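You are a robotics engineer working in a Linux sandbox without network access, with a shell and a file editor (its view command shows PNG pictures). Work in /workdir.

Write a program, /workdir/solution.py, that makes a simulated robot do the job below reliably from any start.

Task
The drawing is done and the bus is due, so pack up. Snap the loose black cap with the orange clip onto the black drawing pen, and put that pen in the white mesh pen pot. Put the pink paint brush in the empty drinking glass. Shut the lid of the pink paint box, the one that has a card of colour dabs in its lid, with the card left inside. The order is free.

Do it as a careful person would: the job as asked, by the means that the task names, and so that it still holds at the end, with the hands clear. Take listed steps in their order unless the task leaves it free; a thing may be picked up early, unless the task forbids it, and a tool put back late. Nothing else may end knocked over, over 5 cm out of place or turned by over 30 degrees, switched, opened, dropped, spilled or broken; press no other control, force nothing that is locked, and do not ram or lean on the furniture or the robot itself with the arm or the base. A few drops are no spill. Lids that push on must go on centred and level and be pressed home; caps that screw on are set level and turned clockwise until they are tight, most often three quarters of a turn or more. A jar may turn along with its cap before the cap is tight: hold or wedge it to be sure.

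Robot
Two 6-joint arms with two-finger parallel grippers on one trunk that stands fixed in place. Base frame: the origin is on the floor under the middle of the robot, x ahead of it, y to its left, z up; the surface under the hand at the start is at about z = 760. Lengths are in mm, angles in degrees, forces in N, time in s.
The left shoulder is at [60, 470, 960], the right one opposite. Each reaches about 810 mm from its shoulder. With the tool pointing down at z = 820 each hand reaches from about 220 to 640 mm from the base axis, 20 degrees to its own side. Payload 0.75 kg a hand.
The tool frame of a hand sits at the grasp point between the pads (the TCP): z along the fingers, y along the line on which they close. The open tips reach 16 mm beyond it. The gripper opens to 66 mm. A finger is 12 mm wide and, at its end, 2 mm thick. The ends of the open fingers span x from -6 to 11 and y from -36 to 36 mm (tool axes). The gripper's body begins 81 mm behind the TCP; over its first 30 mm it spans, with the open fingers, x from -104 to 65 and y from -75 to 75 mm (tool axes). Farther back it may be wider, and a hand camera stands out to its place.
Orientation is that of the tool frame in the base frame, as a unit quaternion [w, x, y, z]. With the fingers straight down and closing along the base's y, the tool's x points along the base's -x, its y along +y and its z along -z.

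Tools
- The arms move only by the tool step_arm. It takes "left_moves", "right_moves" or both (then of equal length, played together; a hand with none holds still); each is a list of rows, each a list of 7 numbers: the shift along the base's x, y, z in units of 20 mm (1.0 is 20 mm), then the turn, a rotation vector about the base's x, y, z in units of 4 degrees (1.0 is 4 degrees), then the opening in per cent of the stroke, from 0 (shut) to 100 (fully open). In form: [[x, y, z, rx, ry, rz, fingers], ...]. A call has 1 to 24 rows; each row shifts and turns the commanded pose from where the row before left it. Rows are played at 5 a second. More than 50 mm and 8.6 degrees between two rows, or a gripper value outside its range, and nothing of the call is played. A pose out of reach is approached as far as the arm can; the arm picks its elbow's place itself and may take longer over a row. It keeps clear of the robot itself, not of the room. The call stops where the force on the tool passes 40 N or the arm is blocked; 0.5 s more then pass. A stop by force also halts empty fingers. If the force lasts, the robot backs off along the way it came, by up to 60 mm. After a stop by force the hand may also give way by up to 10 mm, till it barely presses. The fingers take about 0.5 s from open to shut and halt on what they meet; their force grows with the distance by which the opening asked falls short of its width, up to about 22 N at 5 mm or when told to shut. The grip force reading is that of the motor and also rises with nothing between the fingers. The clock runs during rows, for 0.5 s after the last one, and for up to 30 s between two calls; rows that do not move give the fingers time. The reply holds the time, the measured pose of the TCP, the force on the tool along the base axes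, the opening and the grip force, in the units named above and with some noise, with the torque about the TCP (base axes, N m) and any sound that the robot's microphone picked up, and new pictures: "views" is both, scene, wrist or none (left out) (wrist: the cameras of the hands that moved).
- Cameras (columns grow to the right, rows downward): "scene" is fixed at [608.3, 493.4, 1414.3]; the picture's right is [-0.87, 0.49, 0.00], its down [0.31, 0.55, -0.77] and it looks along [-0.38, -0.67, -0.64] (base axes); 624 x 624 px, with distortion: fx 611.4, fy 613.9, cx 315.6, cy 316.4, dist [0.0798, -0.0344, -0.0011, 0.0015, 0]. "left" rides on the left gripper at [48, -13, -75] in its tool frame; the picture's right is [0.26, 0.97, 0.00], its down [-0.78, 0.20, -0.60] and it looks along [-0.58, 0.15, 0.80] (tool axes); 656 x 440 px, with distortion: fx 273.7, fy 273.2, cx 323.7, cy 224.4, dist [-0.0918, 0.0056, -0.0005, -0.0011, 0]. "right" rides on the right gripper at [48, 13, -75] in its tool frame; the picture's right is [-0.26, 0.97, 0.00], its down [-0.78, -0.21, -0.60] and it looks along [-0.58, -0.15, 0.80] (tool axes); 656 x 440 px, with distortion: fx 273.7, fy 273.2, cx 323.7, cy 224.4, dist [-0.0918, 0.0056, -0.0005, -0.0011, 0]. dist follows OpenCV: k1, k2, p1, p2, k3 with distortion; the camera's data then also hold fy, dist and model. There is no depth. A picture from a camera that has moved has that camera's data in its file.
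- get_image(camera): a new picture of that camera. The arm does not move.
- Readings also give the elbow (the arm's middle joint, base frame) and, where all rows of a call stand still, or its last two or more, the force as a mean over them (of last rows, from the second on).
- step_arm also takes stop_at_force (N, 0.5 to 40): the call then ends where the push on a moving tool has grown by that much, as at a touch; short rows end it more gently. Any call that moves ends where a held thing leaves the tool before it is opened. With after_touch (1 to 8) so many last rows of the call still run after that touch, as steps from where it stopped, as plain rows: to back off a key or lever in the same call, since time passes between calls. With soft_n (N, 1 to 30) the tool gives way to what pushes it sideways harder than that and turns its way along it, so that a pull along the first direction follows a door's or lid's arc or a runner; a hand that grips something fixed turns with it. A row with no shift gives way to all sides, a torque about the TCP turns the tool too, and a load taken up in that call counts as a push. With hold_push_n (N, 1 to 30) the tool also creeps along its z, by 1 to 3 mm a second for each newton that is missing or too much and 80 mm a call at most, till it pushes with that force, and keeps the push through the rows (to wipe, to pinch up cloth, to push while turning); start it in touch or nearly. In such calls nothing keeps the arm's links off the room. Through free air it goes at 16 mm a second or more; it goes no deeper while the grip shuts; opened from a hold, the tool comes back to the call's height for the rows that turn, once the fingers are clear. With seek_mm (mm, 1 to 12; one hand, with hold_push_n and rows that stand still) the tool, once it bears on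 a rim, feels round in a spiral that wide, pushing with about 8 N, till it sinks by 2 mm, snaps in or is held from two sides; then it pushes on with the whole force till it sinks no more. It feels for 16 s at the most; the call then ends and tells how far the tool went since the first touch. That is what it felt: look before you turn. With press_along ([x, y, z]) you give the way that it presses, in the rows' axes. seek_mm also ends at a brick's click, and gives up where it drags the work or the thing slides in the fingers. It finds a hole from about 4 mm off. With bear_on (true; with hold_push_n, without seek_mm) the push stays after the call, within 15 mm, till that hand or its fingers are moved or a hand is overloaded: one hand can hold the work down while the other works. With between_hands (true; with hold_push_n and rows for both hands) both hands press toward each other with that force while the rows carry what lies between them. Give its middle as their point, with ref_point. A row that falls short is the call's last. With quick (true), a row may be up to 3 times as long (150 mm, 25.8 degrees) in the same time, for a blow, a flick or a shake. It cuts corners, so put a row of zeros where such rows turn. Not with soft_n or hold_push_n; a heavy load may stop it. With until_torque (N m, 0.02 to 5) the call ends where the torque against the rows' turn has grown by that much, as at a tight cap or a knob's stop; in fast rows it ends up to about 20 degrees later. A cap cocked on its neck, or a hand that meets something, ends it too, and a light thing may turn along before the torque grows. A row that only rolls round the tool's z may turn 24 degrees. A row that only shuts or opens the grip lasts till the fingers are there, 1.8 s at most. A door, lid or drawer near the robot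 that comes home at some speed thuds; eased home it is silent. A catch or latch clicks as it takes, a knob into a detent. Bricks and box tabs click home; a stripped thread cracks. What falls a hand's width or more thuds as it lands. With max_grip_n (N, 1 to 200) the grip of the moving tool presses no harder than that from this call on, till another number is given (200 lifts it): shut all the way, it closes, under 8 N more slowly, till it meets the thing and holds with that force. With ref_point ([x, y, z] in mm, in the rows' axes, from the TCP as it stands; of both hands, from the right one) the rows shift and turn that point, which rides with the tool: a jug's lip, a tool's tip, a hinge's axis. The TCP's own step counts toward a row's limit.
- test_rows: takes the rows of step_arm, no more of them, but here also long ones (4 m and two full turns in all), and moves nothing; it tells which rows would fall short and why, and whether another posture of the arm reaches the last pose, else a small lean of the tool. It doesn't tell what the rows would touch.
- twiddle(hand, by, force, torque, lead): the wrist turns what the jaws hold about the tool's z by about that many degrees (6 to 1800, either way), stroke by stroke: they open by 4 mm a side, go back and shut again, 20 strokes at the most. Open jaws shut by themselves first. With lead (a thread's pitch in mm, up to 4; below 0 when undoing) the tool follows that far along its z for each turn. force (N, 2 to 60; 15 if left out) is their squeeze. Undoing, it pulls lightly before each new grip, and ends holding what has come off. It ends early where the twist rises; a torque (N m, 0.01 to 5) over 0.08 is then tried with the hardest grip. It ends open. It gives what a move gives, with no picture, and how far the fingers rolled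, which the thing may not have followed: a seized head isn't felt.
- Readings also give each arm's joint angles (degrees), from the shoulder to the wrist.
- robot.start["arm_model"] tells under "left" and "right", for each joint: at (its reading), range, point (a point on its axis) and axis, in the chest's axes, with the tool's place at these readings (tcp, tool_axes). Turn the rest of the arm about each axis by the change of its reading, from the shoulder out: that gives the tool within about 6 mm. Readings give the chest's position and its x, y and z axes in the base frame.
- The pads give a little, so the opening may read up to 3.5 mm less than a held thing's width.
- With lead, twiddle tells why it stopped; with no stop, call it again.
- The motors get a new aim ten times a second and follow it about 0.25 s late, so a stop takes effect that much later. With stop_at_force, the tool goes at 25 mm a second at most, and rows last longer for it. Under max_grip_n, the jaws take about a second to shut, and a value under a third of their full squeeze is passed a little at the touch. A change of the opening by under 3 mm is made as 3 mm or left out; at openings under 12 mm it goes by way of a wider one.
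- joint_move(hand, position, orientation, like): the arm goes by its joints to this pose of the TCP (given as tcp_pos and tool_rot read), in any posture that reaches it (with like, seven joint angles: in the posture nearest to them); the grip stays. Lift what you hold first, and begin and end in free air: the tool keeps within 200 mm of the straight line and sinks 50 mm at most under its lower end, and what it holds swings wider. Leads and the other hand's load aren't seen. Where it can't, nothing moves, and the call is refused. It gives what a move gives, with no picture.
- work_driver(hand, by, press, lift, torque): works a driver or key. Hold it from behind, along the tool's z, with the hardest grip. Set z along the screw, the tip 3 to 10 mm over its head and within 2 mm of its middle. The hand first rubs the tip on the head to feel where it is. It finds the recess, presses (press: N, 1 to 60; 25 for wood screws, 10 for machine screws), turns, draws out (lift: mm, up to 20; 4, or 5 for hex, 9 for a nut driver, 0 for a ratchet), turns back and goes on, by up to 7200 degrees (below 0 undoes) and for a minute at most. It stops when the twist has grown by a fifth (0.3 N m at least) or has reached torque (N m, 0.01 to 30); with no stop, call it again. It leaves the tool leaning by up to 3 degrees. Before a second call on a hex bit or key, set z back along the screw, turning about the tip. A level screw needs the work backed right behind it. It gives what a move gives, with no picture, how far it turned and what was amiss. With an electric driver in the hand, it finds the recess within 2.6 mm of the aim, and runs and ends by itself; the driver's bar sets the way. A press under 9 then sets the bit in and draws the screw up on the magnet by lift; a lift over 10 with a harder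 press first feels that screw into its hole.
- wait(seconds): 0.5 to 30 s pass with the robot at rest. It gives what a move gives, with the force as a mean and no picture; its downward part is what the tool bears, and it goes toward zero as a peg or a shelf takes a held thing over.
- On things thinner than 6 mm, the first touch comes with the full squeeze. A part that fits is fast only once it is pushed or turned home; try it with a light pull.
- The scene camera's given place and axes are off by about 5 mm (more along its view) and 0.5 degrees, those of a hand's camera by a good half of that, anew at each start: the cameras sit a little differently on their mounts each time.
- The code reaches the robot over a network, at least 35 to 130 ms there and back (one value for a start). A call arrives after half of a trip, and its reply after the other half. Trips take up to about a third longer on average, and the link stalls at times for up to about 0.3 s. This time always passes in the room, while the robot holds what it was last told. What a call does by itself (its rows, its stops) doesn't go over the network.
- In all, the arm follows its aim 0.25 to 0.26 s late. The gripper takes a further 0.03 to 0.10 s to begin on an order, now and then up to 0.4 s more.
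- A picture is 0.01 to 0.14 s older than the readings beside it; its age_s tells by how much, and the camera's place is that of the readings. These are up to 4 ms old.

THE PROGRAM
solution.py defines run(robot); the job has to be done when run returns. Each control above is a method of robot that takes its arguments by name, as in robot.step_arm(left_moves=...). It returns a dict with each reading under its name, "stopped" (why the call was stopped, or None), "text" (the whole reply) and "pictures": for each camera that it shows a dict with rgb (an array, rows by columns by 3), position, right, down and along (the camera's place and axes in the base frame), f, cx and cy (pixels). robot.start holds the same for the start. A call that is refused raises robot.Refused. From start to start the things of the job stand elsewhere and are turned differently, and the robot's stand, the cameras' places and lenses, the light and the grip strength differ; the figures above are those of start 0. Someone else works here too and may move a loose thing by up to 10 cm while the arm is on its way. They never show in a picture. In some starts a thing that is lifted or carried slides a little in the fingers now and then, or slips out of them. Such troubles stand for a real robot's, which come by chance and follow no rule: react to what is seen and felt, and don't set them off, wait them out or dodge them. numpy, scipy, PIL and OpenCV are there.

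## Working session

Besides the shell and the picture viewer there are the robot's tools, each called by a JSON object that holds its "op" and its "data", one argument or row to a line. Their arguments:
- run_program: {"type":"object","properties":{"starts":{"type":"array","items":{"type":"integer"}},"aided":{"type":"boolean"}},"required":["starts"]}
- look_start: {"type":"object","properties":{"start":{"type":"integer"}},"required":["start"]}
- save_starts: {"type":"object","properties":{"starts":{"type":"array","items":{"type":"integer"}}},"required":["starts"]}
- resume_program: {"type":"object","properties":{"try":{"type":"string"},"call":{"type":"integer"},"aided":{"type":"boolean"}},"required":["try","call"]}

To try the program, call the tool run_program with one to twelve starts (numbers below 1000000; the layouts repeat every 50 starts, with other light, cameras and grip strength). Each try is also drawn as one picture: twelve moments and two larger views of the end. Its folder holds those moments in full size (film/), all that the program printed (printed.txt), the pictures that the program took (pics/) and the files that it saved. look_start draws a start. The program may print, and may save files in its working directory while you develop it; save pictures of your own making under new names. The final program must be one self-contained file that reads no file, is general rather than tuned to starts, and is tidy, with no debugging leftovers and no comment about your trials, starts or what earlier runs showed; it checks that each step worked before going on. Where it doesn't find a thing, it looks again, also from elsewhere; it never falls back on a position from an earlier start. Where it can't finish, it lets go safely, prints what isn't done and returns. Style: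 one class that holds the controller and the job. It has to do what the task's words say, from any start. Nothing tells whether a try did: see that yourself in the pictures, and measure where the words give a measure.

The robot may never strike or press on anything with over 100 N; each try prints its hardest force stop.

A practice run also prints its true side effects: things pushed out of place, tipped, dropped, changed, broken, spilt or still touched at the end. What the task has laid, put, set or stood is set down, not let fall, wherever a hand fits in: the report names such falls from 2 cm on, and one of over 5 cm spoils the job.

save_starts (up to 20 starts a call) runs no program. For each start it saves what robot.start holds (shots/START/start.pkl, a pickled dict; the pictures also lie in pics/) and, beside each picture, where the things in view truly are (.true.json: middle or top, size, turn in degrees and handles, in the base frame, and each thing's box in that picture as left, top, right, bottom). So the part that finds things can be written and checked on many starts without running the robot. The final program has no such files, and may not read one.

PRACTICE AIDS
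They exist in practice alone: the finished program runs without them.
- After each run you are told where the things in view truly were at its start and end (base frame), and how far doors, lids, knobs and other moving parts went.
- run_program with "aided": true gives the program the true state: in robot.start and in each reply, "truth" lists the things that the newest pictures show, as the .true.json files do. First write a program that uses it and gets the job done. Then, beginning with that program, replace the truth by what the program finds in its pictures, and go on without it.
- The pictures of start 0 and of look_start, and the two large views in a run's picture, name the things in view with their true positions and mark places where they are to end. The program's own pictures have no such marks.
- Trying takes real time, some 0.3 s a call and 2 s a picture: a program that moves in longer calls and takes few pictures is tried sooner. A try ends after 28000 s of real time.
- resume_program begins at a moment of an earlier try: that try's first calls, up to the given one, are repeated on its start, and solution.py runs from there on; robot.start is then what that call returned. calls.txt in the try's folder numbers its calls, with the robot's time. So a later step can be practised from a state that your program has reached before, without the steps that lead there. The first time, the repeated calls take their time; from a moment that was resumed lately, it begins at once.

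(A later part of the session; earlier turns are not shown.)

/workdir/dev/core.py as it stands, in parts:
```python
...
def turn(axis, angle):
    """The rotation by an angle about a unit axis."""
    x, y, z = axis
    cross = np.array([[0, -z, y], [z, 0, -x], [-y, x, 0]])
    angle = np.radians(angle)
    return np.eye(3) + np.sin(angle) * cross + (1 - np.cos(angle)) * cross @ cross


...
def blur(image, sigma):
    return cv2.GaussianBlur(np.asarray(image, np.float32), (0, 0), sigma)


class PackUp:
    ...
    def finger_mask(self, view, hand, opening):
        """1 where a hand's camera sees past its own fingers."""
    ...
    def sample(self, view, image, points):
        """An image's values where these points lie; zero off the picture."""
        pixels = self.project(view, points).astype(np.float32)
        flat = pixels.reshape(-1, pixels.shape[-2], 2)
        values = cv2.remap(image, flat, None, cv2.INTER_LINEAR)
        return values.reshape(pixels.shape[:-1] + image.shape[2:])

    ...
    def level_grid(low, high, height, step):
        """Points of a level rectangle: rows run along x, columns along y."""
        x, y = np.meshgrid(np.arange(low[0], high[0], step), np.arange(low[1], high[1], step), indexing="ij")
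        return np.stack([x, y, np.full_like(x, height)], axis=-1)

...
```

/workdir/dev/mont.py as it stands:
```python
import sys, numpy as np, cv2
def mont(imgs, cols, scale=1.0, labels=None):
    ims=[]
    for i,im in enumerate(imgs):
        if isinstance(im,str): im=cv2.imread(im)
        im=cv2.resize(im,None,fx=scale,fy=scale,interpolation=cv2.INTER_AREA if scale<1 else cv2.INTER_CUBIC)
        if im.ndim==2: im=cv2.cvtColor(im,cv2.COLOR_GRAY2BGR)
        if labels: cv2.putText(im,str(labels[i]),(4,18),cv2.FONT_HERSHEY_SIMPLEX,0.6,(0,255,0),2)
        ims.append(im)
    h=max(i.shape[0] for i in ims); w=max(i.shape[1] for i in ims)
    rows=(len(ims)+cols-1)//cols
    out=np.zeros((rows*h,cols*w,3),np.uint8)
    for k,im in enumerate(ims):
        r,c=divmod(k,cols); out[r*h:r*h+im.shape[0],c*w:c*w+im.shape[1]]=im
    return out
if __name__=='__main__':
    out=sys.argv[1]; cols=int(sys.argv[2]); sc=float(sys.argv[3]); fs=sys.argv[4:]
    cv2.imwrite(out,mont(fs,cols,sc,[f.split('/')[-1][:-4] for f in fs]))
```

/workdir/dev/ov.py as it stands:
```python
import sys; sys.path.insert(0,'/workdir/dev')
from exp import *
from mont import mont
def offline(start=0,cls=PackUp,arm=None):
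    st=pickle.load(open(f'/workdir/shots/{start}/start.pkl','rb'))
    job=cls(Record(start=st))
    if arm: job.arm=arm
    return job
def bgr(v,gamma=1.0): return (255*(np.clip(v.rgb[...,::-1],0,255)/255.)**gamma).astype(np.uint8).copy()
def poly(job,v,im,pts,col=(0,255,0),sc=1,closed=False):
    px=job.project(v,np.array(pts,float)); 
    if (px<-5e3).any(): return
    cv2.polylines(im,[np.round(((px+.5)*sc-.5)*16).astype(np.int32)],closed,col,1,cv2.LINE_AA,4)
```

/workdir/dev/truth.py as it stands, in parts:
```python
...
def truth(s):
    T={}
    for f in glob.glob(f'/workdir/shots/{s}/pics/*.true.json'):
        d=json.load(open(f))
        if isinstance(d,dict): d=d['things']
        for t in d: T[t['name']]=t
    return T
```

{"op": "run_program", "data": {
  "starts": [1,2,4,5,6,9,10,13,17,28],
  "aided": true
}}

```text
start 1: the program ran to its end; ended at 172 s after 101 calls; force stops 0; side effects: none; picture: runs/018_start1/film.png
truly, at the start (base frame, mm): black drawing pen middle [530.0, -103.0, 765.0], turned 0.0 degrees; pen pot middle [610.0, -130.0, 809.0], turned -90.0 degrees; round paint brush middle [449.0, -195.0, 763.0], turned 128.0 degrees; drinking glass middle [553.0, -400.0, 813.0], turned -123.0 degrees; new paint box lid middle [539.0, 80.0, 836.0], turned to 112.7 degrees (shut 0.0, open 185.0); new olive paint pan middle [425.0, 74.0, 775.0], turned -90.0 degrees; new sepia paint pan middle [425.0, 55.0, 775.0], turned -90.0 degrees; new umber paint pan middle [425.0, 92.0, 775.0], turned -90.0 degrees; new slate paint pan middle [425.0, 37.0, 775.0], turned -90.0 degrees; new sap green paint pan middle [425.0, 111.0, 775.0], turned -90.0 degrees; new black paint pan middle [425.0, 18.0, 775.0], turned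 -90.0 degrees; new sienna paint pan middle [425.0, 130.0, 775.0], turned -90.0 degrees; new turquoise paint pan middle [446.0, 74.0, 775.0], turned -90.0 degrees; new mint green paint pan middle [446.0, 55.0, 775.0], turned -90.0 degrees; new indigo paint pan middle [446.0, 92.0, 775.0], turned -90.0 degrees; new cobalt paint pan middle [446.0, 37.0, 775.0], turned -90.0 degrees
truly, at the end (base frame, mm): black drawing pen middle [530.0, -103.0, 765.0], turned 0.0 degrees; pen pot middle [610.0, -130.0, 809.0], turned -90.0 degrees; round paint brush middle [449.0, -195.0, 763.0], turned 128.0 degrees; drinking glass middle [553.0, -400.0, 813.0], turned -123.0 degrees; new paint box lid middle [539.0, 80.0, 836.0], turned to 112.7 degrees (shut 0.0, open 185.0); colour swatch card middle [537.0, 80.0, 834.0], turned -90.0 degrees; new sand paint pan middle [487.0, 130.0, 775.0], turned -90.0 degrees; new deep yellow paint pan middle [487.0, 111.0, 775.0], turned -90.0 degrees; new rose red paint pan middle [466.0, 130.0, 775.0], turned -90.0 degrees; new vermilion paint pan middle [466.0, 111.0, 775.0], turned -90.0 degrees; new lemon yellow paint pan middle [487.0, 92.0, 775.0], turned -90.0 degrees; new teal paint pan middle [446.0, 130.0, 775.0], turned -90.0 degrees; new magenta paint pan middle [466.0, 92.0, 775.0], turned -90.0 degrees; new sky blue paint pan middle [446.0, 111.0, 775.0], turned -90.0 degrees; new orange paint pan middle [487.0, 74.0, 775.0], turned -90.0 degrees; new sienna paint pan middle [425.0, 130.0, 775.0], turned -90.0 degrees
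truly, parts that move: new paint box lid turns from 0 (shut) to 185 (open) degrees: 112.7 at the start, 112.7 to 112.7 on the way, 112.7 at the end; desk lamp switch slides from 0 (shut) to 2 (open) mm: -0 at the start, -0 to -0 on the way, -0 at the end; pocket journal cover turns from 0 (shut) to 180 (open) degrees: 180 at the start, 180 to 180 on the way, 180 at the end; top sketchbook page turns from 0 (shut) to 178 (open) degrees: -0 at the start, -0 to -0 on the way, -0 at the end

start 2: the program ran to its end; ended at 158 s after 95 calls; force stops 0; side effects: none; picture: runs/018_start2/film.png
truly, at the start (base frame, mm): black drawing pen middle [480.0, 47.0, 765.0], turned 0.0 degrees; pen pot middle [547.0, 14.0, 809.0], turned -4.0 degrees; round paint brush middle [396.0, -59.0, 763.0], turned 53.0 degrees; drinking glass middle [526.0, -100.0, 813.0], turned -63.0 degrees; new paint box lid middle [489.0, 230.0, 836.0], turned to 112.7 degrees (shut 0.0, open 185.0); desk lamp plug middle [390.0, -260.0, 772.0], turned -90.0 degrees; colour swatch card middle [487.0, 230.0, 834.0], turned -90.0 degrees; black pen cap middle [390.0, 129.0, 778.0], turned -90.0 degrees; new slate paint pan middle [375.0, 187.0, 775.0], turned -90.0 degrees; new black paint pan middle [375.0, 168.0, 775.0], turned -90.0 degrees; new sepia paint pan middle [375.0, 205.0, 775.0], turned -90.0 degrees; new olive paint pan middle [375.0, 224.0, 775.0], turned -90.0 degrees; new umber paint pan middle [375.0, 242.0, 775.0], turned -90.0 degrees; new cobalt paint pan middle [396.0, 187.0, 775.0], turned -90.0 degrees; new deep green paint pan middle [396.0, 168.0, 775.0], turned -90.0 degrees; new mint green paint pan middle [396.0, 205.0, 775.0], turned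 -90.0 degrees
truly, at the end (base frame, mm): black drawing pen middle [480.0, 47.0, 765.0], turned 0.0 degrees; pen pot middle [547.0, 14.0, 809.0], turned -4.0 degrees; round paint brush middle [396.0, -59.0, 763.0], turned 53.0 degrees; drinking glass middle [526.0, -100.0, 813.0], turned -63.0 degrees; new paint box lid middle [489.0, 230.0, 836.0], turned to 112.7 degrees (shut 0.0, open 185.0); colour swatch card middle [487.0, 230.0, 834.0], turned -90.0 degrees; new sand paint pan middle [437.0, 280.0, 775.0], turned -90.0 degrees; new deep yellow paint pan middle [437.0, 261.0, 775.0], turned -90.0 degrees; new lemon yellow paint pan middle [437.0, 242.0, 775.0], turned -90.0 degrees; new rose red paint pan middle [416.0, 280.0, 775.0], turned -90.0 degrees; new vermilion paint pan middle [416.0, 261.0, 775.0], turned -90.0 degrees; new orange paint pan middle [437.0, 224.0, 775.0], turned -90.0 degrees; new magenta paint pan middle [416.0, 242.0, 775.0], turned -90.0 degrees; new crimson paint pan middle [416.0, 224.0, 775.0], turned -90.0 degrees; new teal paint pan middle [396.0, 280.0, 775.0], turned -90.0 degrees; new sky blue paint pan middle [396.0, 261.0, 775.0], turned -90.0 degrees
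truly, parts that move: new paint box lid turns from 0 (shut) to 185 (open) degrees: 112.7 at the start, 112.7 to 112.7 on the way, 112.7 at the end; desk lamp switch slides from 0 (shut) to 2 (open) mm: -0 at the start, -0 to -0 on the way, -0 at the end; pocket journal cover turns from 0 (shut) to 180 (open) degrees: 180 at the start, 180 to 180 on the way, 180 at the end

start 4: the program ran to its end; ended at 180 s after 99 calls; force stops 0; side effects: none; picture: runs/018_start4/film.png
truly, at the start (base frame, mm): black drawing pen middle [480.0, -53.0, 765.0], turned 0.0 degrees; pen pot middle [560.0, -80.0, 809.0], turned -90.0 degrees; round paint brush middle [324.0, -149.0, 763.0], turned 103.0 degrees; drinking glass middle [507.0, -198.0, 813.0], turned -49.0 degrees; new paint box lid middle [489.0, 130.0, 836.0], turned to 112.7 degrees (shut 0.0, open 185.0); colour swatch card middle [487.0, 130.0, 834.0], turned -90.0 degrees; new umber paint pan middle [375.0, 142.0, 775.0], turned -90.0 degrees; new olive paint pan middle [375.0, 124.0, 775.0], turned -90.0 degrees; new sap green paint pan middle [375.0, 161.0, 775.0], turned -90.0 degrees; new sepia paint pan middle [375.0, 105.0, 775.0], turned -90.0 degrees; new sienna paint pan middle [375.0, 180.0, 775.0], turned -90.0 degrees; new indigo paint pan middle [396.0, 142.0, 775.0], turned -90.0 degrees; new turquoise paint pan middle [396.0, 124.0, 775.0], turned -90.0 degrees; new slate paint pan middle [375.0, 87.0, 775.0], turned -90.0 degrees; new sky blue paint pan middle [396.0, 161.0, 775.0], turned -90.0 degrees; new mint green paint pan middle [396.0, 105.0, 775.0], turned -90.0 degrees
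truly, at the end (base frame, mm): black drawing pen middle [480.0, -53.0, 765.0], turned 0.0 degrees; pen pot middle [560.0, -80.0, 809.0], turned -90.0 degrees; round paint brush middle [324.0, -149.0, 763.0], turned 103.0 degrees; drinking glass middle [507.0, -198.0, 813.0], turned -49.0 degrees; new paint box lid middle [489.0, 130.0, 836.0], turned to 112.7 degrees (shut 0.0, open 185.0); colour swatch card middle [487.0, 130.0, 834.0], turned -90.0 degrees; new sand paint pan middle [437.0, 180.0, 775.0], turned -90.0 degrees; new deep yellow paint pan middle [437.0, 161.0, 775.0], turned -90.0 degrees; new lemon yellow paint pan middle [437.0, 142.0, 775.0], turned -90.0 degrees; new rose red paint pan middle [416.0, 180.0, 775.0], turned -90.0 degrees; new vermilion paint pan middle [416.0, 161.0, 775.0], turned -90.0 degrees; new orange paint pan middle [437.0, 124.0, 775.0], turned -90.0 degrees; new magenta paint pan middle [416.0, 142.0, 775.0], turned -90.0 degrees; new teal paint pan middle [396.0, 180.0, 775.0], turned -90.0 degrees; new sky blue paint pan middle [396.0, 161.0, 775.0], turned -90.0 degrees; new crimson paint pan middle [416.0, 124.0, 775.0], turned -90.0 degrees
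truly, parts that move: new paint box lid turns from 0 (shut) to 185 (open) degrees: 112.7 at the start, 112.7 to 112.7 on the way, 112.7 at the end; pocket journal cover turns from 0 (shut) to 180 (open) degrees: 180 at the start, 180 to 180 on the way, 180 at the end; top sketchbook page turns from 0 (shut) to 178 (open) degrees: -0 at the start, -0 to -0 on the way, -0 at the end

start 5: the program ran to its end; ended at 196 s after 101 calls; force stops 0; side effects: none; picture: runs/018_start5/film.png
truly, at the start (base frame, mm): black drawing pen middle [530.0, -53.0, 765.0], turned 0.0 degrees; pen pot middle [610.0, -80.0, 809.0], turned -90.0 degrees; round paint brush middle [400.0, -162.0, 763.0], turned -31.0 degrees; drinking glass middle [557.0, -227.0, 813.0], turned 82.0 degrees; new paint box lid middle [539.0, 130.0, 836.0], turned to 112.7 degrees (shut 0.0, open 185.0); new slate paint pan middle [425.0, 87.0, 775.0], turned -90.0 degrees; new sepia paint pan middle [425.0, 105.0, 775.0], turned -90.0 degrees; new black paint pan middle [425.0, 68.0, 775.0], turned -90.0 degrees; new olive paint pan middle [425.0, 124.0, 775.0], turned -90.0 degrees; new umber paint pan middle [425.0, 142.0, 775.0], turned -90.0 degrees; new sap green paint pan middle [425.0, 161.0, 775.0], turned -90.0 degrees; black pen cap middle [440.0, 29.0, 778.0], turned -90.0 degrees; new cobalt paint pan middle [446.0, 87.0, 775.0], turned -90.0 degrees; new mint green paint pan middle [446.0, 105.0, 775.0], turned -90.0 degrees; new deep green paint pan middle [446.0, 68.0, 775.0], turned -90.0 degrees; new sienna paint pan middle [425.0, 180.0, 775.0], turned -90.0 degrees
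truly, at the end (base frame, mm): black drawing pen middle [530.0, -53.0, 765.0], turned 0.0 degrees; pen pot middle [610.0, -80.0, 809.0], turned -90.0 degrees; round paint brush middle [400.0, -162.0, 763.0], turned -31.0 degrees; drinking glass middle [557.0, -227.0, 813.0], turned 82.0 degrees; new paint box lid middle [539.0, 130.0, 836.0], turned to 112.7 degrees (shut 0.0, open 185.0); colour swatch card middle [537.0, 130.0, 834.0], turned -90.0 degrees; new sand paint pan middle [487.0, 180.0, 775.0], turned -90.0 degrees; new deep yellow paint pan middle [487.0, 161.0, 775.0], turned -90.0 degrees; new lemon yellow paint pan middle [487.0, 142.0, 775.0], turned -90.0 degrees; new rose red paint pan middle [466.0, 180.0, 775.0], turned -90.0 degrees; new vermilion paint pan middle [466.0, 161.0, 775.0], turned -90.0 degrees; new magenta paint pan middle [466.0, 142.0, 775.0], turned -90.0 degrees; new orange paint pan middle [487.0, 124.0, 775.0], turned -90.0 degrees; new teal paint pan middle [446.0, 180.0, 775.0], turned -90.0 degrees; new sky blue paint pan middle [446.0, 161.0, 775.0], turned -90.0 degrees; new crimson paint pan middle [466.0, 124.0, 775.0], turned -90.0 degrees
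truly, parts that move: new paint box lid turns from 0 (shut) to 185 (open) degrees: 112.7 at the start, 112.7 to 112.7 on the way, 112.7 at the end; desk lamp switch slides from 0 (shut) to 2 (open) mm: -0 at the start, -0 to -0 on the way, -0 at the end; pocket journal cover turns from 0 (shut) to 180 (open) degrees: 180 at the start, 180 to 180 on the way, 180 at the end

start 6: the program ran to its end; ended at 177 s after 98 calls; force stops 0; side effects: none; picture: runs/018_start6/film.png
truly, at the start (base frame, mm): black drawing pen middle [480.0, -53.0, 765.0], turned 0.0 degrees; pen pot middle [560.0, -80.0, 809.0], turned -90.0 degrees; round paint brush middle [444.0, -224.0, 763.0], turned 72.0 degrees; drinking glass middle [530.0, -250.0, 813.0], turned -90.0 degrees; new paint box lid middle [489.0, 130.0, 836.0], turned to 112.7 degrees (shut 0.0, open 185.0); colour swatch card middle [487.0, 130.0, 834.0], turned -90.0 degrees; new umber paint pan middle [375.0, 142.0, 775.0], turned -90.0 degrees; new sap green paint pan middle [375.0, 161.0, 775.0], turned -90.0 degrees; new olive paint pan middle [375.0, 124.0, 775.0], turned -90.0 degrees; new sienna paint pan middle [375.0, 180.0, 775.0], turned -90.0 degrees; new sepia paint pan middle [375.0, 105.0, 775.0], turned -90.0 degrees; new indigo paint pan middle [396.0, 142.0, 775.0], turned -90.0 degrees; new sky blue paint pan middle [396.0, 161.0, 775.0], turned -90.0 degrees; new turquoise paint pan middle [396.0, 124.0, 775.0], turned -90.0 degrees; new teal paint pan middle [396.0, 180.0, 775.0], turned -90.0 degrees; new slate paint pan middle [375.0, 87.0, 775.0], turned -90.0 degrees
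truly, at the end (base frame, mm): black drawing pen middle [480.0, -53.0, 765.0], turned 0.0 degrees; pen pot middle [560.0, -80.0, 809.0], turned -90.0 degrees; round paint brush middle [444.0, -224.0, 763.0], turned 72.0 degrees; drinking glass middle [530.0, -250.0, 813.0], turned -90.0 degrees; new paint box lid middle [489.0, 130.0, 836.0], turned to 112.7 degrees (shut 0.0, open 185.0); colour swatch card middle [487.0, 130.0, 834.0], turned -90.0 degrees; new sand paint pan middle [437.0, 180.0, 775.0], turned -90.0 degrees; new rose red paint pan middle [416.0, 180.0, 775.0], turned -90.0 degrees; new deep yellow paint pan middle [437.0, 161.0, 775.0], turned -90.0 degrees; new vermilion paint pan middle [416.0, 161.0, 775.0], turned -90.0 degrees; new teal paint pan middle [396.0, 180.0, 775.0], turned -90.0 degrees; new lemon yellow paint pan middle [437.0, 142.0, 775.0], turned -90.0 degrees; new sky blue paint pan middle [396.0, 161.0, 775.0], turned -90.0 degrees; new magenta paint pan middle [416.0, 142.0, 775.0], turned -90.0 degrees; new sienna paint pan middle [375.0, 180.0, 775.0], turned -90.0 degrees; new indigo paint pan middle [396.0, 142.0, 775.0], turned -90.0 degrees
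truly, parts that move: new paint box lid turns from 0 (shut) to 185 (open) degrees: 112.7 at the start, 112.7 to 112.7 on the way, 112.7 at the end; desk lamp switch slides from 0 (shut) to 2 (open) mm: -0 at the start, -0 to -0 on the way, -0 at the end; pocket journal cover turns from 0 (shut) to 180 (open) degrees: 180 at the start, 180 to 180 on the way, 180 at the end; top sketchbook page turns from 0 (shut) to 178 (open) degrees: -0 at the start, -0 to -0 on the way, -0 at the end

start 9: the program ran to its end; ended at 168 s after 96 calls; force stops 0; side effects: none; picture: runs/018_start9/film.png
truly, at the start (base frame, mm): black drawing pen middle [480.0, -53.0, 765.0], turned 0.0 degrees; pen pot middle [540.0, -189.0, 809.0], turned -12.0 degrees; round paint brush middle [371.0, -96.0, 763.0], turned 94.0 degrees; drinking glass middle [478.0, -312.0, 813.0], turned 98.0 degrees; new paint box lid middle [489.0, 130.0, 836.0], turned to 112.7 degrees (shut 0.0, open 185.0); new black paint pan middle [375.0, 68.0, 775.0], turned -90.0 degrees; new slate paint pan middle [375.0, 87.0, 775.0], turned -90.0 degrees; new sepia paint pan middle [375.0, 105.0, 775.0], turned -90.0 degrees; black pen cap middle [390.0, 29.0, 778.0], turned -90.0 degrees; new olive paint pan middle [375.0, 124.0, 775.0], turned -90.0 degrees; new deep green paint pan middle [396.0, 68.0, 775.0], turned -90.0 degrees; new cobalt paint pan middle [396.0, 87.0, 775.0], turned -90.0 degrees; new umber paint pan middle [375.0, 142.0, 775.0], turned -90.0 degrees; new mint green paint pan middle [396.0, 105.0, 775.0], turned -90.0 degrees; new turquoise paint pan middle [396.0, 124.0, 775.0], turned -90.0 degrees; colour swatch card middle [487.0, 130.0, 834.0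], turned -90.0 degrees
truly, at the end (base frame, mm): black drawing pen middle [480.0, -53.0, 765.0], turned 0.0 degrees; pen pot middle [540.0, -189.0, 809.0], turned -12.0 degrees; round paint brush middle [371.0, -96.0, 763.0], turned 94.0 degrees; drinking glass middle [478.0, -312.0, 813.0], turned 98.0 degrees; new paint box lid middle [489.0, 130.0, 836.0], turned to 112.7 degrees (shut 0.0, open 185.0); colour swatch card middle [487.0, 130.0, 834.0], turned -90.0 degrees; new sand paint pan middle [437.0, 180.0, 775.0], turned -90.0 degrees; new deep yellow paint pan middle [437.0, 161.0, 775.0], turned -90.0 degrees; new rose red paint pan middle [416.0, 180.0, 775.0], turned -90.0 degrees; new lemon yellow paint pan middle [437.0, 142.0, 775.0], turned -90.0 degrees; new vermilion paint pan middle [416.0, 161.0, 775.0], turned -90.0 degrees; new magenta paint pan middle [416.0, 142.0, 775.0], turned -90.0 degrees; new orange paint pan middle [437.0, 124.0, 775.0], turned -90.0 degrees; new teal paint pan middle [396.0, 180.0, 775.0], turned -90.0 degrees; new sky blue paint pan middle [396.0, 161.0, 775.0], turned -90.0 degrees; new crimson paint pan middle [416.0, 124.0, 775.0], turned -90.0 degrees
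truly, parts that move: new paint box lid turns from 0 (shut) to 185 (open) degrees: 112.7 at the start, 112.7 to 112.7 on the way, 112.7 at the end; desk lamp switch slides from 0 (shut) to 2 (open) mm: -0 at the start, -0 to -0 on the way, -0 at the end; pocket journal cover turns from 0 (shut) to 180 (open) degrees: 180 at the start, 180 to 180 on the way, 180 at the end; top sketchbook page turns from 0 (shut) to 178 (open) degrees: -0 at the start, -0 to -0 on the way, -0 at the end

start 10: the program ran to its end; ended at 191 s after 99 calls; force stops 0; side effects: none; picture: runs/018_start10/film.png
truly, at the start (base frame, mm): black drawing pen middle [480.0, 47.0, 765.0], turned 0.0 degrees; pen pot middle [560.0, 20.0, 809.0], turned -90.0 degrees; round paint brush middle [351.0, -83.0, 763.0], turned 44.0 degrees; drinking glass middle [508.0, -116.0, 813.0], turned 79.0 degrees; new paint box lid middle [489.0, 230.0, 836.0], turned to 112.7 degrees (shut 0.0, open 185.0); colour swatch card middle [487.0, 230.0, 834.0], turned -90.0 degrees; new sepia paint pan middle [375.0, 205.0, 775.0], turned -90.0 degrees; new olive paint pan middle [375.0, 224.0, 775.0], turned -90.0 degrees; new slate paint pan middle [375.0, 187.0, 775.0], turned -90.0 degrees; new umber paint pan middle [375.0, 242.0, 775.0], turned -90.0 degrees; new mint green paint pan middle [396.0, 205.0, 775.0], turned -90.0 degrees; new turquoise paint pan middle [396.0, 224.0, 775.0], turned -90.0 degrees; new cobalt paint pan middle [396.0, 187.0, 775.0], turned -90.0 degrees; new indigo paint pan middle [396.0, 242.0, 775.0], turned -90.0 degrees; new black paint pan middle [375.0, 168.0, 775.0], turned -90.0 degrees; new sap green paint pan middle [375.0, 261.0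, 775.0], turned -90.0 degrees
truly, at the end (base frame, mm): black drawing pen middle [480.0, 47.0, 765.0], turned 0.0 degrees; pen pot middle [560.0, 20.0, 809.0], turned -90.0 degrees; round paint brush middle [351.0, -83.0, 763.0], turned 44.0 degrees; drinking glass middle [508.0, -116.0, 813.0], turned 79.0 degrees; new paint box lid middle [489.0, 230.0, 836.0], turned to 112.7 degrees (shut 0.0, open 185.0); colour swatch card middle [487.0, 230.0, 834.0], turned -90.0 degrees; new sand paint pan middle [437.0, 280.0, 775.0], turned -90.0 degrees; new deep yellow paint pan middle [437.0, 261.0, 775.0], turned -90.0 degrees; new lemon yellow paint pan middle [437.0, 242.0, 775.0], turned -90.0 degrees; new orange paint pan middle [437.0, 224.0, 775.0], turned -90.0 degrees; new rose red paint pan middle [416.0, 280.0, 775.0], turned -90.0 degrees; new vermilion paint pan middle [416.0, 261.0, 775.0], turned -90.0 degrees; new magenta paint pan middle [416.0, 242.0, 775.0], turned -90.0 degrees; new ochre paint pan middle [437.0, 205.0, 775.0], turned -90.0 degrees; new crimson paint pan middle [416.0, 224.0, 775.0], turned -90.0 degrees; new teal paint pan middle [396.0, 280.0, 775.0], turned -90.0 degrees
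truly, parts that move: new paint box lid turns from 0 (shut) to 185 (open) degrees: 112.7 at the start, 112.7 to 112.7 on the way, 112.7 at the end; desk lamp switch slides from 0 (shut) to 2 (open) mm: -0 at the start, -0 to -0 on the way, -0 at the end; pocket journal cover turns from 0 (shut) to 180 (open) degrees: 180 at the start, 180 to 180 on the way, 180 at the end; top sketchbook page turns from 0 (shut) to 178 (open) degrees: -0 at the start, -0 to -0 on the way, -0 at the end

start 13: the program ran to its end; ended at 191 s after 102 calls; force stops 0; side effects: none; picture: runs/018_start13/film.png
truly, at the start (base frame, mm): black drawing pen middle [530.0, -53.0, 765.0], turned 0.0 degrees; pen pot middle [592.0, -152.0, 809.0], turned -87.0 degrees; round paint brush middle [430.0, -96.0, 763.0], turned 48.0 degrees; drinking glass middle [567.0, -279.0, 813.0], turned 142.0 degrees; new paint box lid middle [539.0, 130.0, 836.0], turned to 112.7 degrees (shut 0.0, open 185.0); new umber paint pan middle [425.0, 142.0, 775.0], turned -90.0 degrees; new sap green paint pan middle [425.0, 161.0, 775.0], turned -90.0 degrees; new olive paint pan middle [425.0, 124.0, 775.0], turned -90.0 degrees; new sienna paint pan middle [425.0, 180.0, 775.0], turned -90.0 degrees; new sepia paint pan middle [425.0, 105.0, 775.0], turned -90.0 degrees; new slate paint pan middle [425.0, 87.0, 775.0], turned -90.0 degrees; new indigo paint pan middle [446.0, 142.0, 775.0], turned -90.0 degrees; new sky blue paint pan middle [446.0, 161.0, 775.0], turned -90.0 degrees; new turquoise paint pan middle [446.0, 124.0, 775.0], turned -90.0 degrees; new black paint pan middle [425.0, 68.0, 775.0], turned -90.0 degrees; new teal paint pan middle [446.0, 180.0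, 775.0], turned -90.0 degrees
truly, at the end (base frame, mm): black drawing pen middle [530.0, -53.0, 765.0], turned 0.0 degrees; pen pot middle [592.0, -152.0, 809.0], turned -87.0 degrees; round paint brush middle [430.0, -96.0, 763.0], turned 48.0 degrees; drinking glass middle [567.0, -279.0, 813.0], turned 142.0 degrees; new paint box lid middle [539.0, 130.0, 836.0], turned to 112.7 degrees (shut 0.0, open 185.0); colour swatch card middle [537.0, 130.0, 834.0], turned -90.0 degrees; new sand paint pan middle [487.0, 180.0, 775.0], turned -90.0 degrees; new deep yellow paint pan middle [487.0, 161.0, 775.0], turned -90.0 degrees; new rose red paint pan middle [466.0, 180.0, 775.0], turned -90.0 degrees; new vermilion paint pan middle [466.0, 161.0, 775.0], turned -90.0 degrees; new lemon yellow paint pan middle [487.0, 142.0, 775.0], turned -90.0 degrees; new magenta paint pan middle [466.0, 142.0, 775.0], turned -90.0 degrees; new orange paint pan middle [487.0, 124.0, 775.0], turned -90.0 degrees; new teal paint pan middle [446.0, 180.0, 775.0], turned -90.0 degrees; new sky blue paint pan middle [446.0, 161.0, 775.0], turned -90.0 degrees; new crimson paint pan middle [466.0, 124.0, 775.0], turned -90.0 degrees
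truly, parts that move: new paint box lid turns from 0 (shut) to 185 (open) degrees: 112.7 at the start, 112.7 to 112.7 on the way, 112.7 at the end; desk lamp switch slides from 0 (shut) to 2 (open) mm: -0 at the start, -0 to -0 on the way, -0 at the end; pocket journal cover turns from 0 (shut) to 180 (open) degrees: 180 at the start, 180 to 180 on the way, 180 at the end; top sketchbook page turns from 0 (shut) to 178 (open) degrees: -0 at the start, -0 to -0 on the way, -0 at the end

start 17: the program ran to its end; ended at 192 s after 100 calls; force stops 0; side effects: none; picture: runs/018_start17/film.png
truly, at the start (base frame, mm): black drawing pen middle [480.0, 47.0, 765.0], turned 0.0 degrees; pen pot middle [544.0, -5.0, 809.0], turned 88.0 degrees; round paint brush middle [356.0, -129.0, 763.0], turned -157.0 degrees; drinking glass middle [472.0, -262.0, 813.0], turned -20.0 degrees; new paint box lid middle [489.0, 230.0, 836.0], turned to 112.7 degrees (shut 0.0, open 185.0); desk lamp plug middle [390.0, -260.0, 772.0], turned -90.0 degrees; colour swatch card middle [487.0, 230.0, 834.0], turned -90.0 degrees; new slate paint pan middle [375.0, 187.0, 775.0], turned -90.0 degrees; new black paint pan middle [375.0, 168.0, 775.0], turned -90.0 degrees; new sepia paint pan middle [375.0, 205.0, 775.0], turned -90.0 degrees; black pen cap middle [390.0, 129.0, 778.0], turned -90.0 degrees; new olive paint pan middle [375.0, 224.0, 775.0], turned -90.0 degrees; new cobalt paint pan middle [396.0, 187.0, 775.0], turned -90.0 degrees; new deep green paint pan middle [396.0, 168.0, 775.0], turned -90.0 degrees; new mint green paint pan middle [396.0, 205.0, 775.0], turned -90.0 degrees; new umber paint pan middle [375.0, 242.0, 775.0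], turned -90.0 degrees
truly, at the end (base frame, mm): black drawing pen middle [480.0, 47.0, 765.0], turned 0.0 degrees; pen pot middle [544.0, -5.0, 809.0], turned 88.0 degrees; round paint brush middle [356.0, -129.0, 763.0], turned -157.0 degrees; drinking glass middle [472.0, -262.0, 813.0], turned -20.0 degrees; new paint box lid middle [489.0, 230.0, 836.0], turned to 112.7 degrees (shut 0.0, open 185.0); colour swatch card middle [487.0, 230.0, 834.0], turned -90.0 degrees; new deep yellow paint pan middle [437.0, 261.0, 775.0], turned -90.0 degrees; new sand paint pan middle [437.0, 280.0, 775.0], turned -90.0 degrees; new lemon yellow paint pan middle [437.0, 242.0, 775.0], turned -90.0 degrees; new vermilion paint pan middle [416.0, 261.0, 775.0], turned -90.0 degrees; new rose red paint pan middle [416.0, 280.0, 775.0], turned -90.0 degrees; new orange paint pan middle [437.0, 224.0, 775.0], turned -90.0 degrees; new magenta paint pan middle [416.0, 242.0, 775.0], turned -90.0 degrees; new crimson paint pan middle [416.0, 224.0, 775.0], turned -90.0 degrees; new sky blue paint pan middle [396.0, 261.0, 775.0], turned -90.0 degrees; new teal paint pan middle [396.0, 280.0, 775.0], turned -90.0 degrees
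truly, parts that move: new paint box lid turns from 0 (shut) to 185 (open) degrees: 112.7 at the start, 112.7 to 112.7 on the way, 112.7 at the end; desk lamp switch slides from 0 (shut) to 2 (open) mm: -0 at the start, -0 to -0 on the way, -0 at the end; pocket journal cover turns from 0 (shut) to 180 (open) degrees: 180 at the start, 180 to 180 on the way, 180 at the end

start 28: the program ran to its end; ended at 162 s after 96 calls; force stops 0; side effects: none; picture: runs/018_start28/film.png
truly, at the start (base frame, mm): black drawing pen middle [530.0, 97.0, 765.0], turned 0.0 degrees; pen pot middle [596.0, -62.0, 809.0], turned 2.0 degrees; round paint brush middle [390.0, -102.0, 763.0], turned 92.0 degrees; drinking glass middle [535.0, -229.0, 813.0], turned -46.0 degrees; new paint box lid middle [539.0, 280.0, 836.0], turned to 112.7 degrees (shut 0.0, open 185.0); black pen cap middle [440.0, 179.0, 778.0], turned -90.0 degrees; new black paint pan middle [425.0, 218.0, 775.0], turned -90.0 degrees; new slate paint pan middle [425.0, 237.0, 775.0], turned -90.0 degrees; new deep green paint pan middle [446.0, 218.0, 775.0], turned -90.0 degrees; new sepia paint pan middle [425.0, 255.0, 775.0], turned -90.0 degrees; new cobalt paint pan middle [446.0, 237.0, 775.0], turned -90.0 degrees; new olive paint pan middle [425.0, 274.0, 775.0], turned -90.0 degrees; new mint green paint pan middle [446.0, 255.0, 775.0], turned -90.0 degrees; new violet paint pan middle [466.0, 218.0, 775.0], turned -90.0 degrees; new scarlet paint pan middle [466.0, 237.0, 775.0], turned -90.0 degrees; new umber paint pan middle [425.0, 292.0, 775.0], turned -90.0 degrees
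truly, at the end (base frame, mm): black drawing pen middle [530.0, 97.0, 765.0], turned 0.0 degrees; pen pot middle [596.0, -62.0, 809.0], turned 2.0 degrees; round paint brush middle [390.0, -102.0, 763.0], turned 92.0 degrees; drinking glass middle [535.0, -229.0, 813.0], turned -46.0 degrees; new paint box lid middle [539.0, 280.0, 836.0], turned to 112.7 degrees (shut 0.0, open 185.0); colour swatch card middle [537.0, 280.0, 834.0], turned -90.0 degrees; new sand paint pan middle [487.0, 330.0, 775.0], turned -90.0 degrees; new deep yellow paint pan middle [487.0, 311.0, 775.0], turned -90.0 degrees; new lemon yellow paint pan middle [487.0, 292.0, 775.0], turned -90.0 degrees; new rose red paint pan middle [466.0, 330.0, 775.0], turned -90.0 degrees; new vermilion paint pan middle [466.0, 311.0, 775.0], turned -90.0 degrees; new magenta paint pan middle [466.0, 292.0, 775.0], turned -90.0 degrees; new orange paint pan middle [487.0, 274.0, 775.0], turned -90.0 degrees; new teal paint pan middle [446.0, 330.0, 775.0], turned -90.0 degrees; new sky blue paint pan middle [446.0, 311.0, 775.0], turned -90.0 degrees; new crimson paint pan middle [466.0, 274.0, 775.0], turned -90.0 degrees
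truly, parts that move: new paint box lid turns from 0 (shut) to 185 (open) degrees: 112.7 at the start, 112.7 to 112.7 on the way, 112.7 at the end; desk lamp switch slides from 0 (shut) to 2 (open) mm: -0 at the start, -0 to -0 on the way, -0 at the end; pocket journal cover turns from 0 (shut) to 180 (open) degrees: 180 at the start, 180 to 180 on the way, 180 at the end
```

```bash
cd /workdir; for d in runs/018_*; do echo $d; grep -E '^(cal|box)' $d/out.txt | cut -c1-230 | sed 's/namespace(score=np.float32//; s/np.float64//g'; done; cat > dev/data.py <<'E'
from ov import *
import glob
def load(s):
    d=glob.glob(f'/workdir/runs/01[78]_start{s}/views.pkl')[0]
    D=Record(**pickle.load(open(d,'rb')))
    for v in D.cal+D.views: v.rgb=v.rgb.astype(np.float32)
    job=offline(s,arm=D.arm); job.box=D.box; job.lane=D.lane; D.job=job
    lid=[t for n,t in D.truth.items() if 'box lid' in n][0]; tb=np.array(lid['pivot'])-[60,80,22]
    D.tb=tb
    D.w=lambda p: D.box.place+turn(Z,D.box.yaw)@(np.array(p,float)-tb)
    D.T=lambda k:[t for n,t in D.truth.items() if k in n][0]
    return D
STARTS=[0,1,2,4,5,6,9,10,13,16,17,28]
E
cd dev; python3 - <<'E'
from data import *
D=load(5)
cv2.imwrite('../view/a.png',mont([bgr(v) for v in D.views],3,0.85,list(range(20))))
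E
```

```text
runs/018_start1
box (0.6789269), yaw=np.int64(-6), lid=(107.5), place=array([461.48,  49.76, 760.  ])) 8 5.177005321
cal (0.6789269), yaw=(1.0711046019011548), lid=(113.5), place=array([449.22,  88.09, 760.  ])) 18 [0.38 0.38 0.42 0.25 0.28 0.56 0.25 0.89 0.22 0.53 0.29 0.73 0.41 0.25 0.65 0.33 0.53 
runs/018_start10
box (0.7666485), yaw=np.int64(0), lid=(115.0), place=array([382.8 , 211.15, 760.  ])) 4 2.670301647
cal (0.7666485), yaw=(-0.12833275780353626), lid=(119.5), place=array([393.79, 230.65, 760.  ])) 18 [0.28 0.28 0.42 0.31 0.47 0.4  0.17 0.22 0.19 0.41 0.31 0.37 0.75 0.19 0.48 0.34 0.3
runs/018_start13
box (0.7470099), yaw=np.int64(0), lid=(112.0), place=array([448.8 , 124.15, 760.  ])) 8 5.046731972
cal (0.7470099), yaw=(-0.01133307344336297), lid=(112.0), place=array([448.98, 131.47, 760.  ])) 18 [0.33 0.31 0.21 0.2  0.23 0.29 0.32 0.17 0.16 0.18 0.29 0.35 0.44 0.18 0.37 0.26 0.3
runs/018_start17
box (0.7307352), yaw=np.int64(0), lid=(113.5), place=array([412.8 , 223.15, 760.  ])) 4 2.671758763
cal (0.7307352), yaw=(0.43690443044091504), lid=(113.5), place=array([396.06, 231.96, 760.  ])) 18 [0.36 0.52 0.21 0.44 0.36 0.55 0.22 0.32 0.27 0.23 0.24 0.29 0.2  0.27 0.3  0.33 0.28
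runs/018_start2
box (0.7138806), yaw=np.int64(6), lid=(116.5), place=array([379.19, 231.47, 760.  ])) 4 2.626365864
cal (0.7138806), yaw=(-0.23957902297861988), lid=(113.5), place=array([396.1 , 229.63, 760.  ])) 18 [0.34 0.37 0.23 0.33 0.49 0.42 0.26 0.26 0.57 0.57 0.42 0.54 0.17 0.55 0.47 0.26 0.3
runs/018_start28
box (0.68046665), yaw=np.int64(0), lid=(113.5), place=array([427.8 , 286.15, 760.  ])) 4 2.58311414
cal (0.68046665), yaw=(-0.8569021396367776), lid=(113.5), place=array([451.17, 277.33, 760.  ])) 18 [0.35 0.18 0.21 0.31 0.25 0.29 0.47 0.26 0.27 0.33 0.27 0.33 0.27 0.42 0.24 0.3  0.2
runs/018_start4
box (0.7349557), yaw=np.int64(0), lid=(115.0), place=array([388.8 , 121.15, 760.  ])) 4 2.620472633
cal (0.7349557), yaw=(0.07149272039043848), lid=(116.5), place=array([396.6, 132.4, 760. ])) 18 [0.34 0.57 0.3  0.25 0.41 0.54 0.48 0.39 0.36 0.35 0.36 0.33 0.31 0.2  0.24 0.43 0.23 0.
runs/018_start5
box (0.7285949), yaw=np.int64(0), lid=(109.0), place=array([463.8 , 136.15, 760.  ])) 4 2.589603988
cal (0.7285949), yaw=(0.00224854675285823), lid=(110.5), place=array([452.74, 129.65, 760.  ])) 18 [0.45 0.25 0.2  0.31 0.3  0.2  0.37 0.35 0.46 0.33 0.33 0.2  0.28 0.25 0.27 0.34 0.27
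runs/018_start6
box (0.73481804), yaw=np.int64(6), lid=(113.5), place=array([391.19, 132.47, 760.  ])) 4 2.675569912
cal (0.73481804), yaw=(0.7425972688161178), lid=(116.5), place=array([403.42, 134.07, 760.  ])) 18 [0.32 0.83 0.47 0.19 0.45 0.24 0.45 0.24 0.39 0.39 0.47 0.31 0.71 0.62 0.58 0.96 0.5 
runs/018_start9
box (0.69403875), yaw=np.int64(0), lid=(113.5), place=array([406.8 , 136.15, 760.  ])) 4 2.615455571
cal (0.69403875), yaw=(-0.166749804678841), lid=(113.5), place=array([398. , 128.8, 760. ])) 18 [0.19 0.37 0.18 0.24 0.34 0.39 0.37 0.34 0.31 0.24 0.29 0.2  0.26 0.46 0.22 0.35 0.27 0.
```

View /workdir/view/a.png

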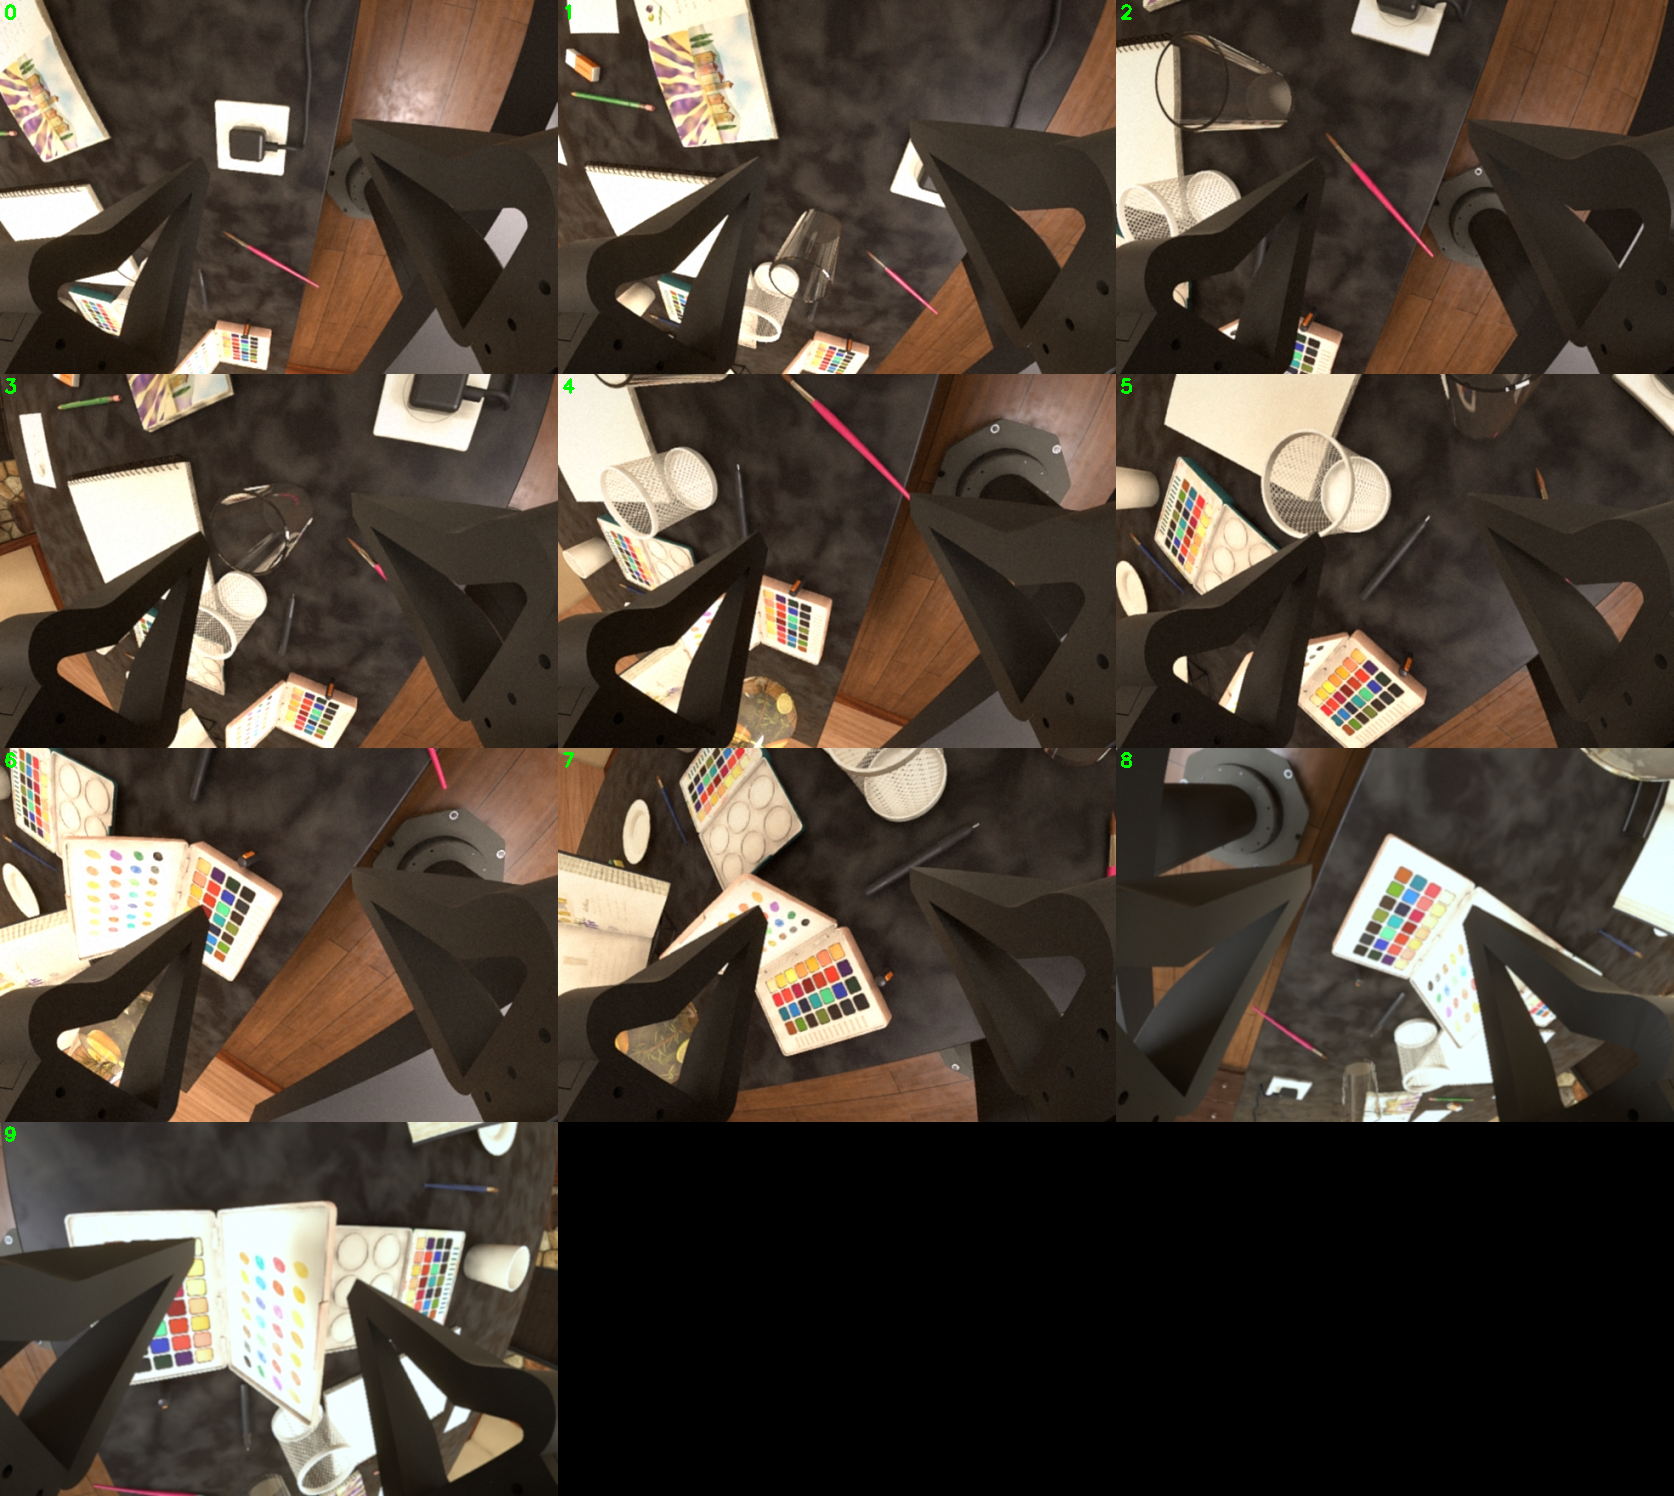

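```bash
cd /workdir
cd dev; cat > t1.py <<'E'
from data import *
def prep(job,v):
    v.mask=job.finger_mask(v,v.camera,v.opening); v.tone=np.log(blur(v.rgb.mean(2),0.7)+15)
def field(job,views,low,high,h,step,eps=0.015):
    grid=job.level_grid(low,high,h,step); F=0;W=0
    for v in views:
        t=job.sample(v,v.tone,grid); m=cv2.erode(job.sample(v,v.mask,grid),np.ones((3,3)))>0.99
        gx,gy=np.gradient(t,step); g=gx+1j*gy
        w=m*np.minimum(1,(200/np.linalg.norm(grid-v.place,axis=2))**2)
        F=F+w*g*g/(abs(g)**2+eps**2); W=W+w
    return grid,F,W
def ring(job,views,low,high,h,r,width,step=1.5):
    grid,F,W=field(job,views,low,high,h,step)
    k=np.arange(-32,33)*step; c=k[:,None]+1j*k
    band=np.exp(-((abs(c)-r)/width)**2); K=band*np.exp(2j*np.angle(c))
    f=lambda a,k:cv2.filter2D(a.astype(np.float32),-1,k.astype(np.float32),borderType=cv2.BORDER_CONSTANT)
    return grid,(f(F.real,K.real)+f(F.imag,K.imag))/(f(W,band)+0.5*band.sum())
if __name__=='__main__':
  ims=[]
  for s in STARTS:
    D=load(s); job=D.job
    for v in D.views+D.cal: prep(job,v)
    low=[job.lane.front-100,job.lane.right]; high=[job.lane.front+380,job.lane.left]
    out=[]
    for k,h,r,w in (('pen pot',857,38,3),('drinking',865,36,2)):
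        grid,S=ring(job,D.views,low,high,h,r,w)
        t=D.w(D.T(k)['centre']); d=np.linalg.norm(grid[...,:2]-t[:2],axis=2)
        i=np.unravel_index(np.where(d<15,S,-1).argmax(),S.shape); j=np.unravel_index(np.where(d>15,S,-1).argmax(),S.shape)
        out+=[k,round(S[i],2),(grid[i]-t)[:2],'next',round(S[j],2),np.round(grid[j]-t)[:2]]
        if s in(0,5): ims.append(np.clip(S*500+60,0,255).astype(np.uint8))
    print(s,*out)
  D=load(5); job=D.job
  for v in D.views: prep(job,v)
  cv2.imwrite('../view/a.png',mont(ims+[(bgr(v)*(0.4+0.6*(1-v.mask[...,None]*0.0))*1+60*(1-v.mask[...,None])*[0,1,0]).clip(0,255).astype(np.uint8) for v in (D.views[3],D.views[8])],2,1))
E
python3 t1.py
```

```text
0 pen pot 0.46 [-3.37 -1.37] next 0.23 [ -74. -144.] drinking 0.33 [ 0.64 -0.87] next 0.34 [ 68. 142.]
1 pen pot 0.38 [-2.9   0.47] next 0.28 [ -51. -276.] drinking 0.3 [ 1.05 -0.01] next 0.32 [ 45. 270.]
2 pen pot 0.48 [-1.6  -1.89] next 0.33 [ -17. -111.] drinking 0.4 [-1.12 -0.48] next 0.36 [ 15. 108.]
4 pen pot 0.47 [-2.26 -1.2 ] next 0.27 [ -52. -118.] drinking 0.38 [ 1.09 -1.63] next 0.38 [ 48. 114.]
5 pen pot 0.47 [-3.51 -1.01] next 0.28 [ -49. -147.] drinking 0.36 [-3.01 -1.  ] next 0.26 [ 43. 143.]
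6 pen pot 0.41 [-3.21 -1.59] next 0.3 [ -24. -174.] drinking 0.37 [-2.41 -0.72] next 0.3 [ 20. 163.]
9 pen pot 0.56 [-0.57  0.41] next 0.24 [-283.  369.] drinking 0.35 [1.79 0.23] next 0.42 [ 60. 123.]
10 pen pot 0.45 [-3.03 -0.64] next 0.29 [ -48. -137.] drinking 0.31 [-1.72  3.24] next 0.3 [ 43. 134.]
13 pen pot 0.45 [-4.94 -2.47] next 0.28 [ -21. -130.] drinking 0.32 [-2.42 -1.48] next 0.38 [ 14. 120.]
16 pen pot 0.48 [0.26 0.4 ] next 0.26 [ -57. -253.] drinking 0.34 [ 4.26 -1.16] next 0.37 [ 54. 264.]
17 pen pot 0.43 [-1.29 -1.1 ] next 0.22 [ 29. 248.] drinking 0.32 [-0.25 -0.06] next 0.35 [ 63. 252.]
28 pen pot 0.48 [-0.87  1.15] next 0.27 [ -58. -171.] drinking 0.34 [2.62 2.21] next 0.43 [ 58. 167.]
```

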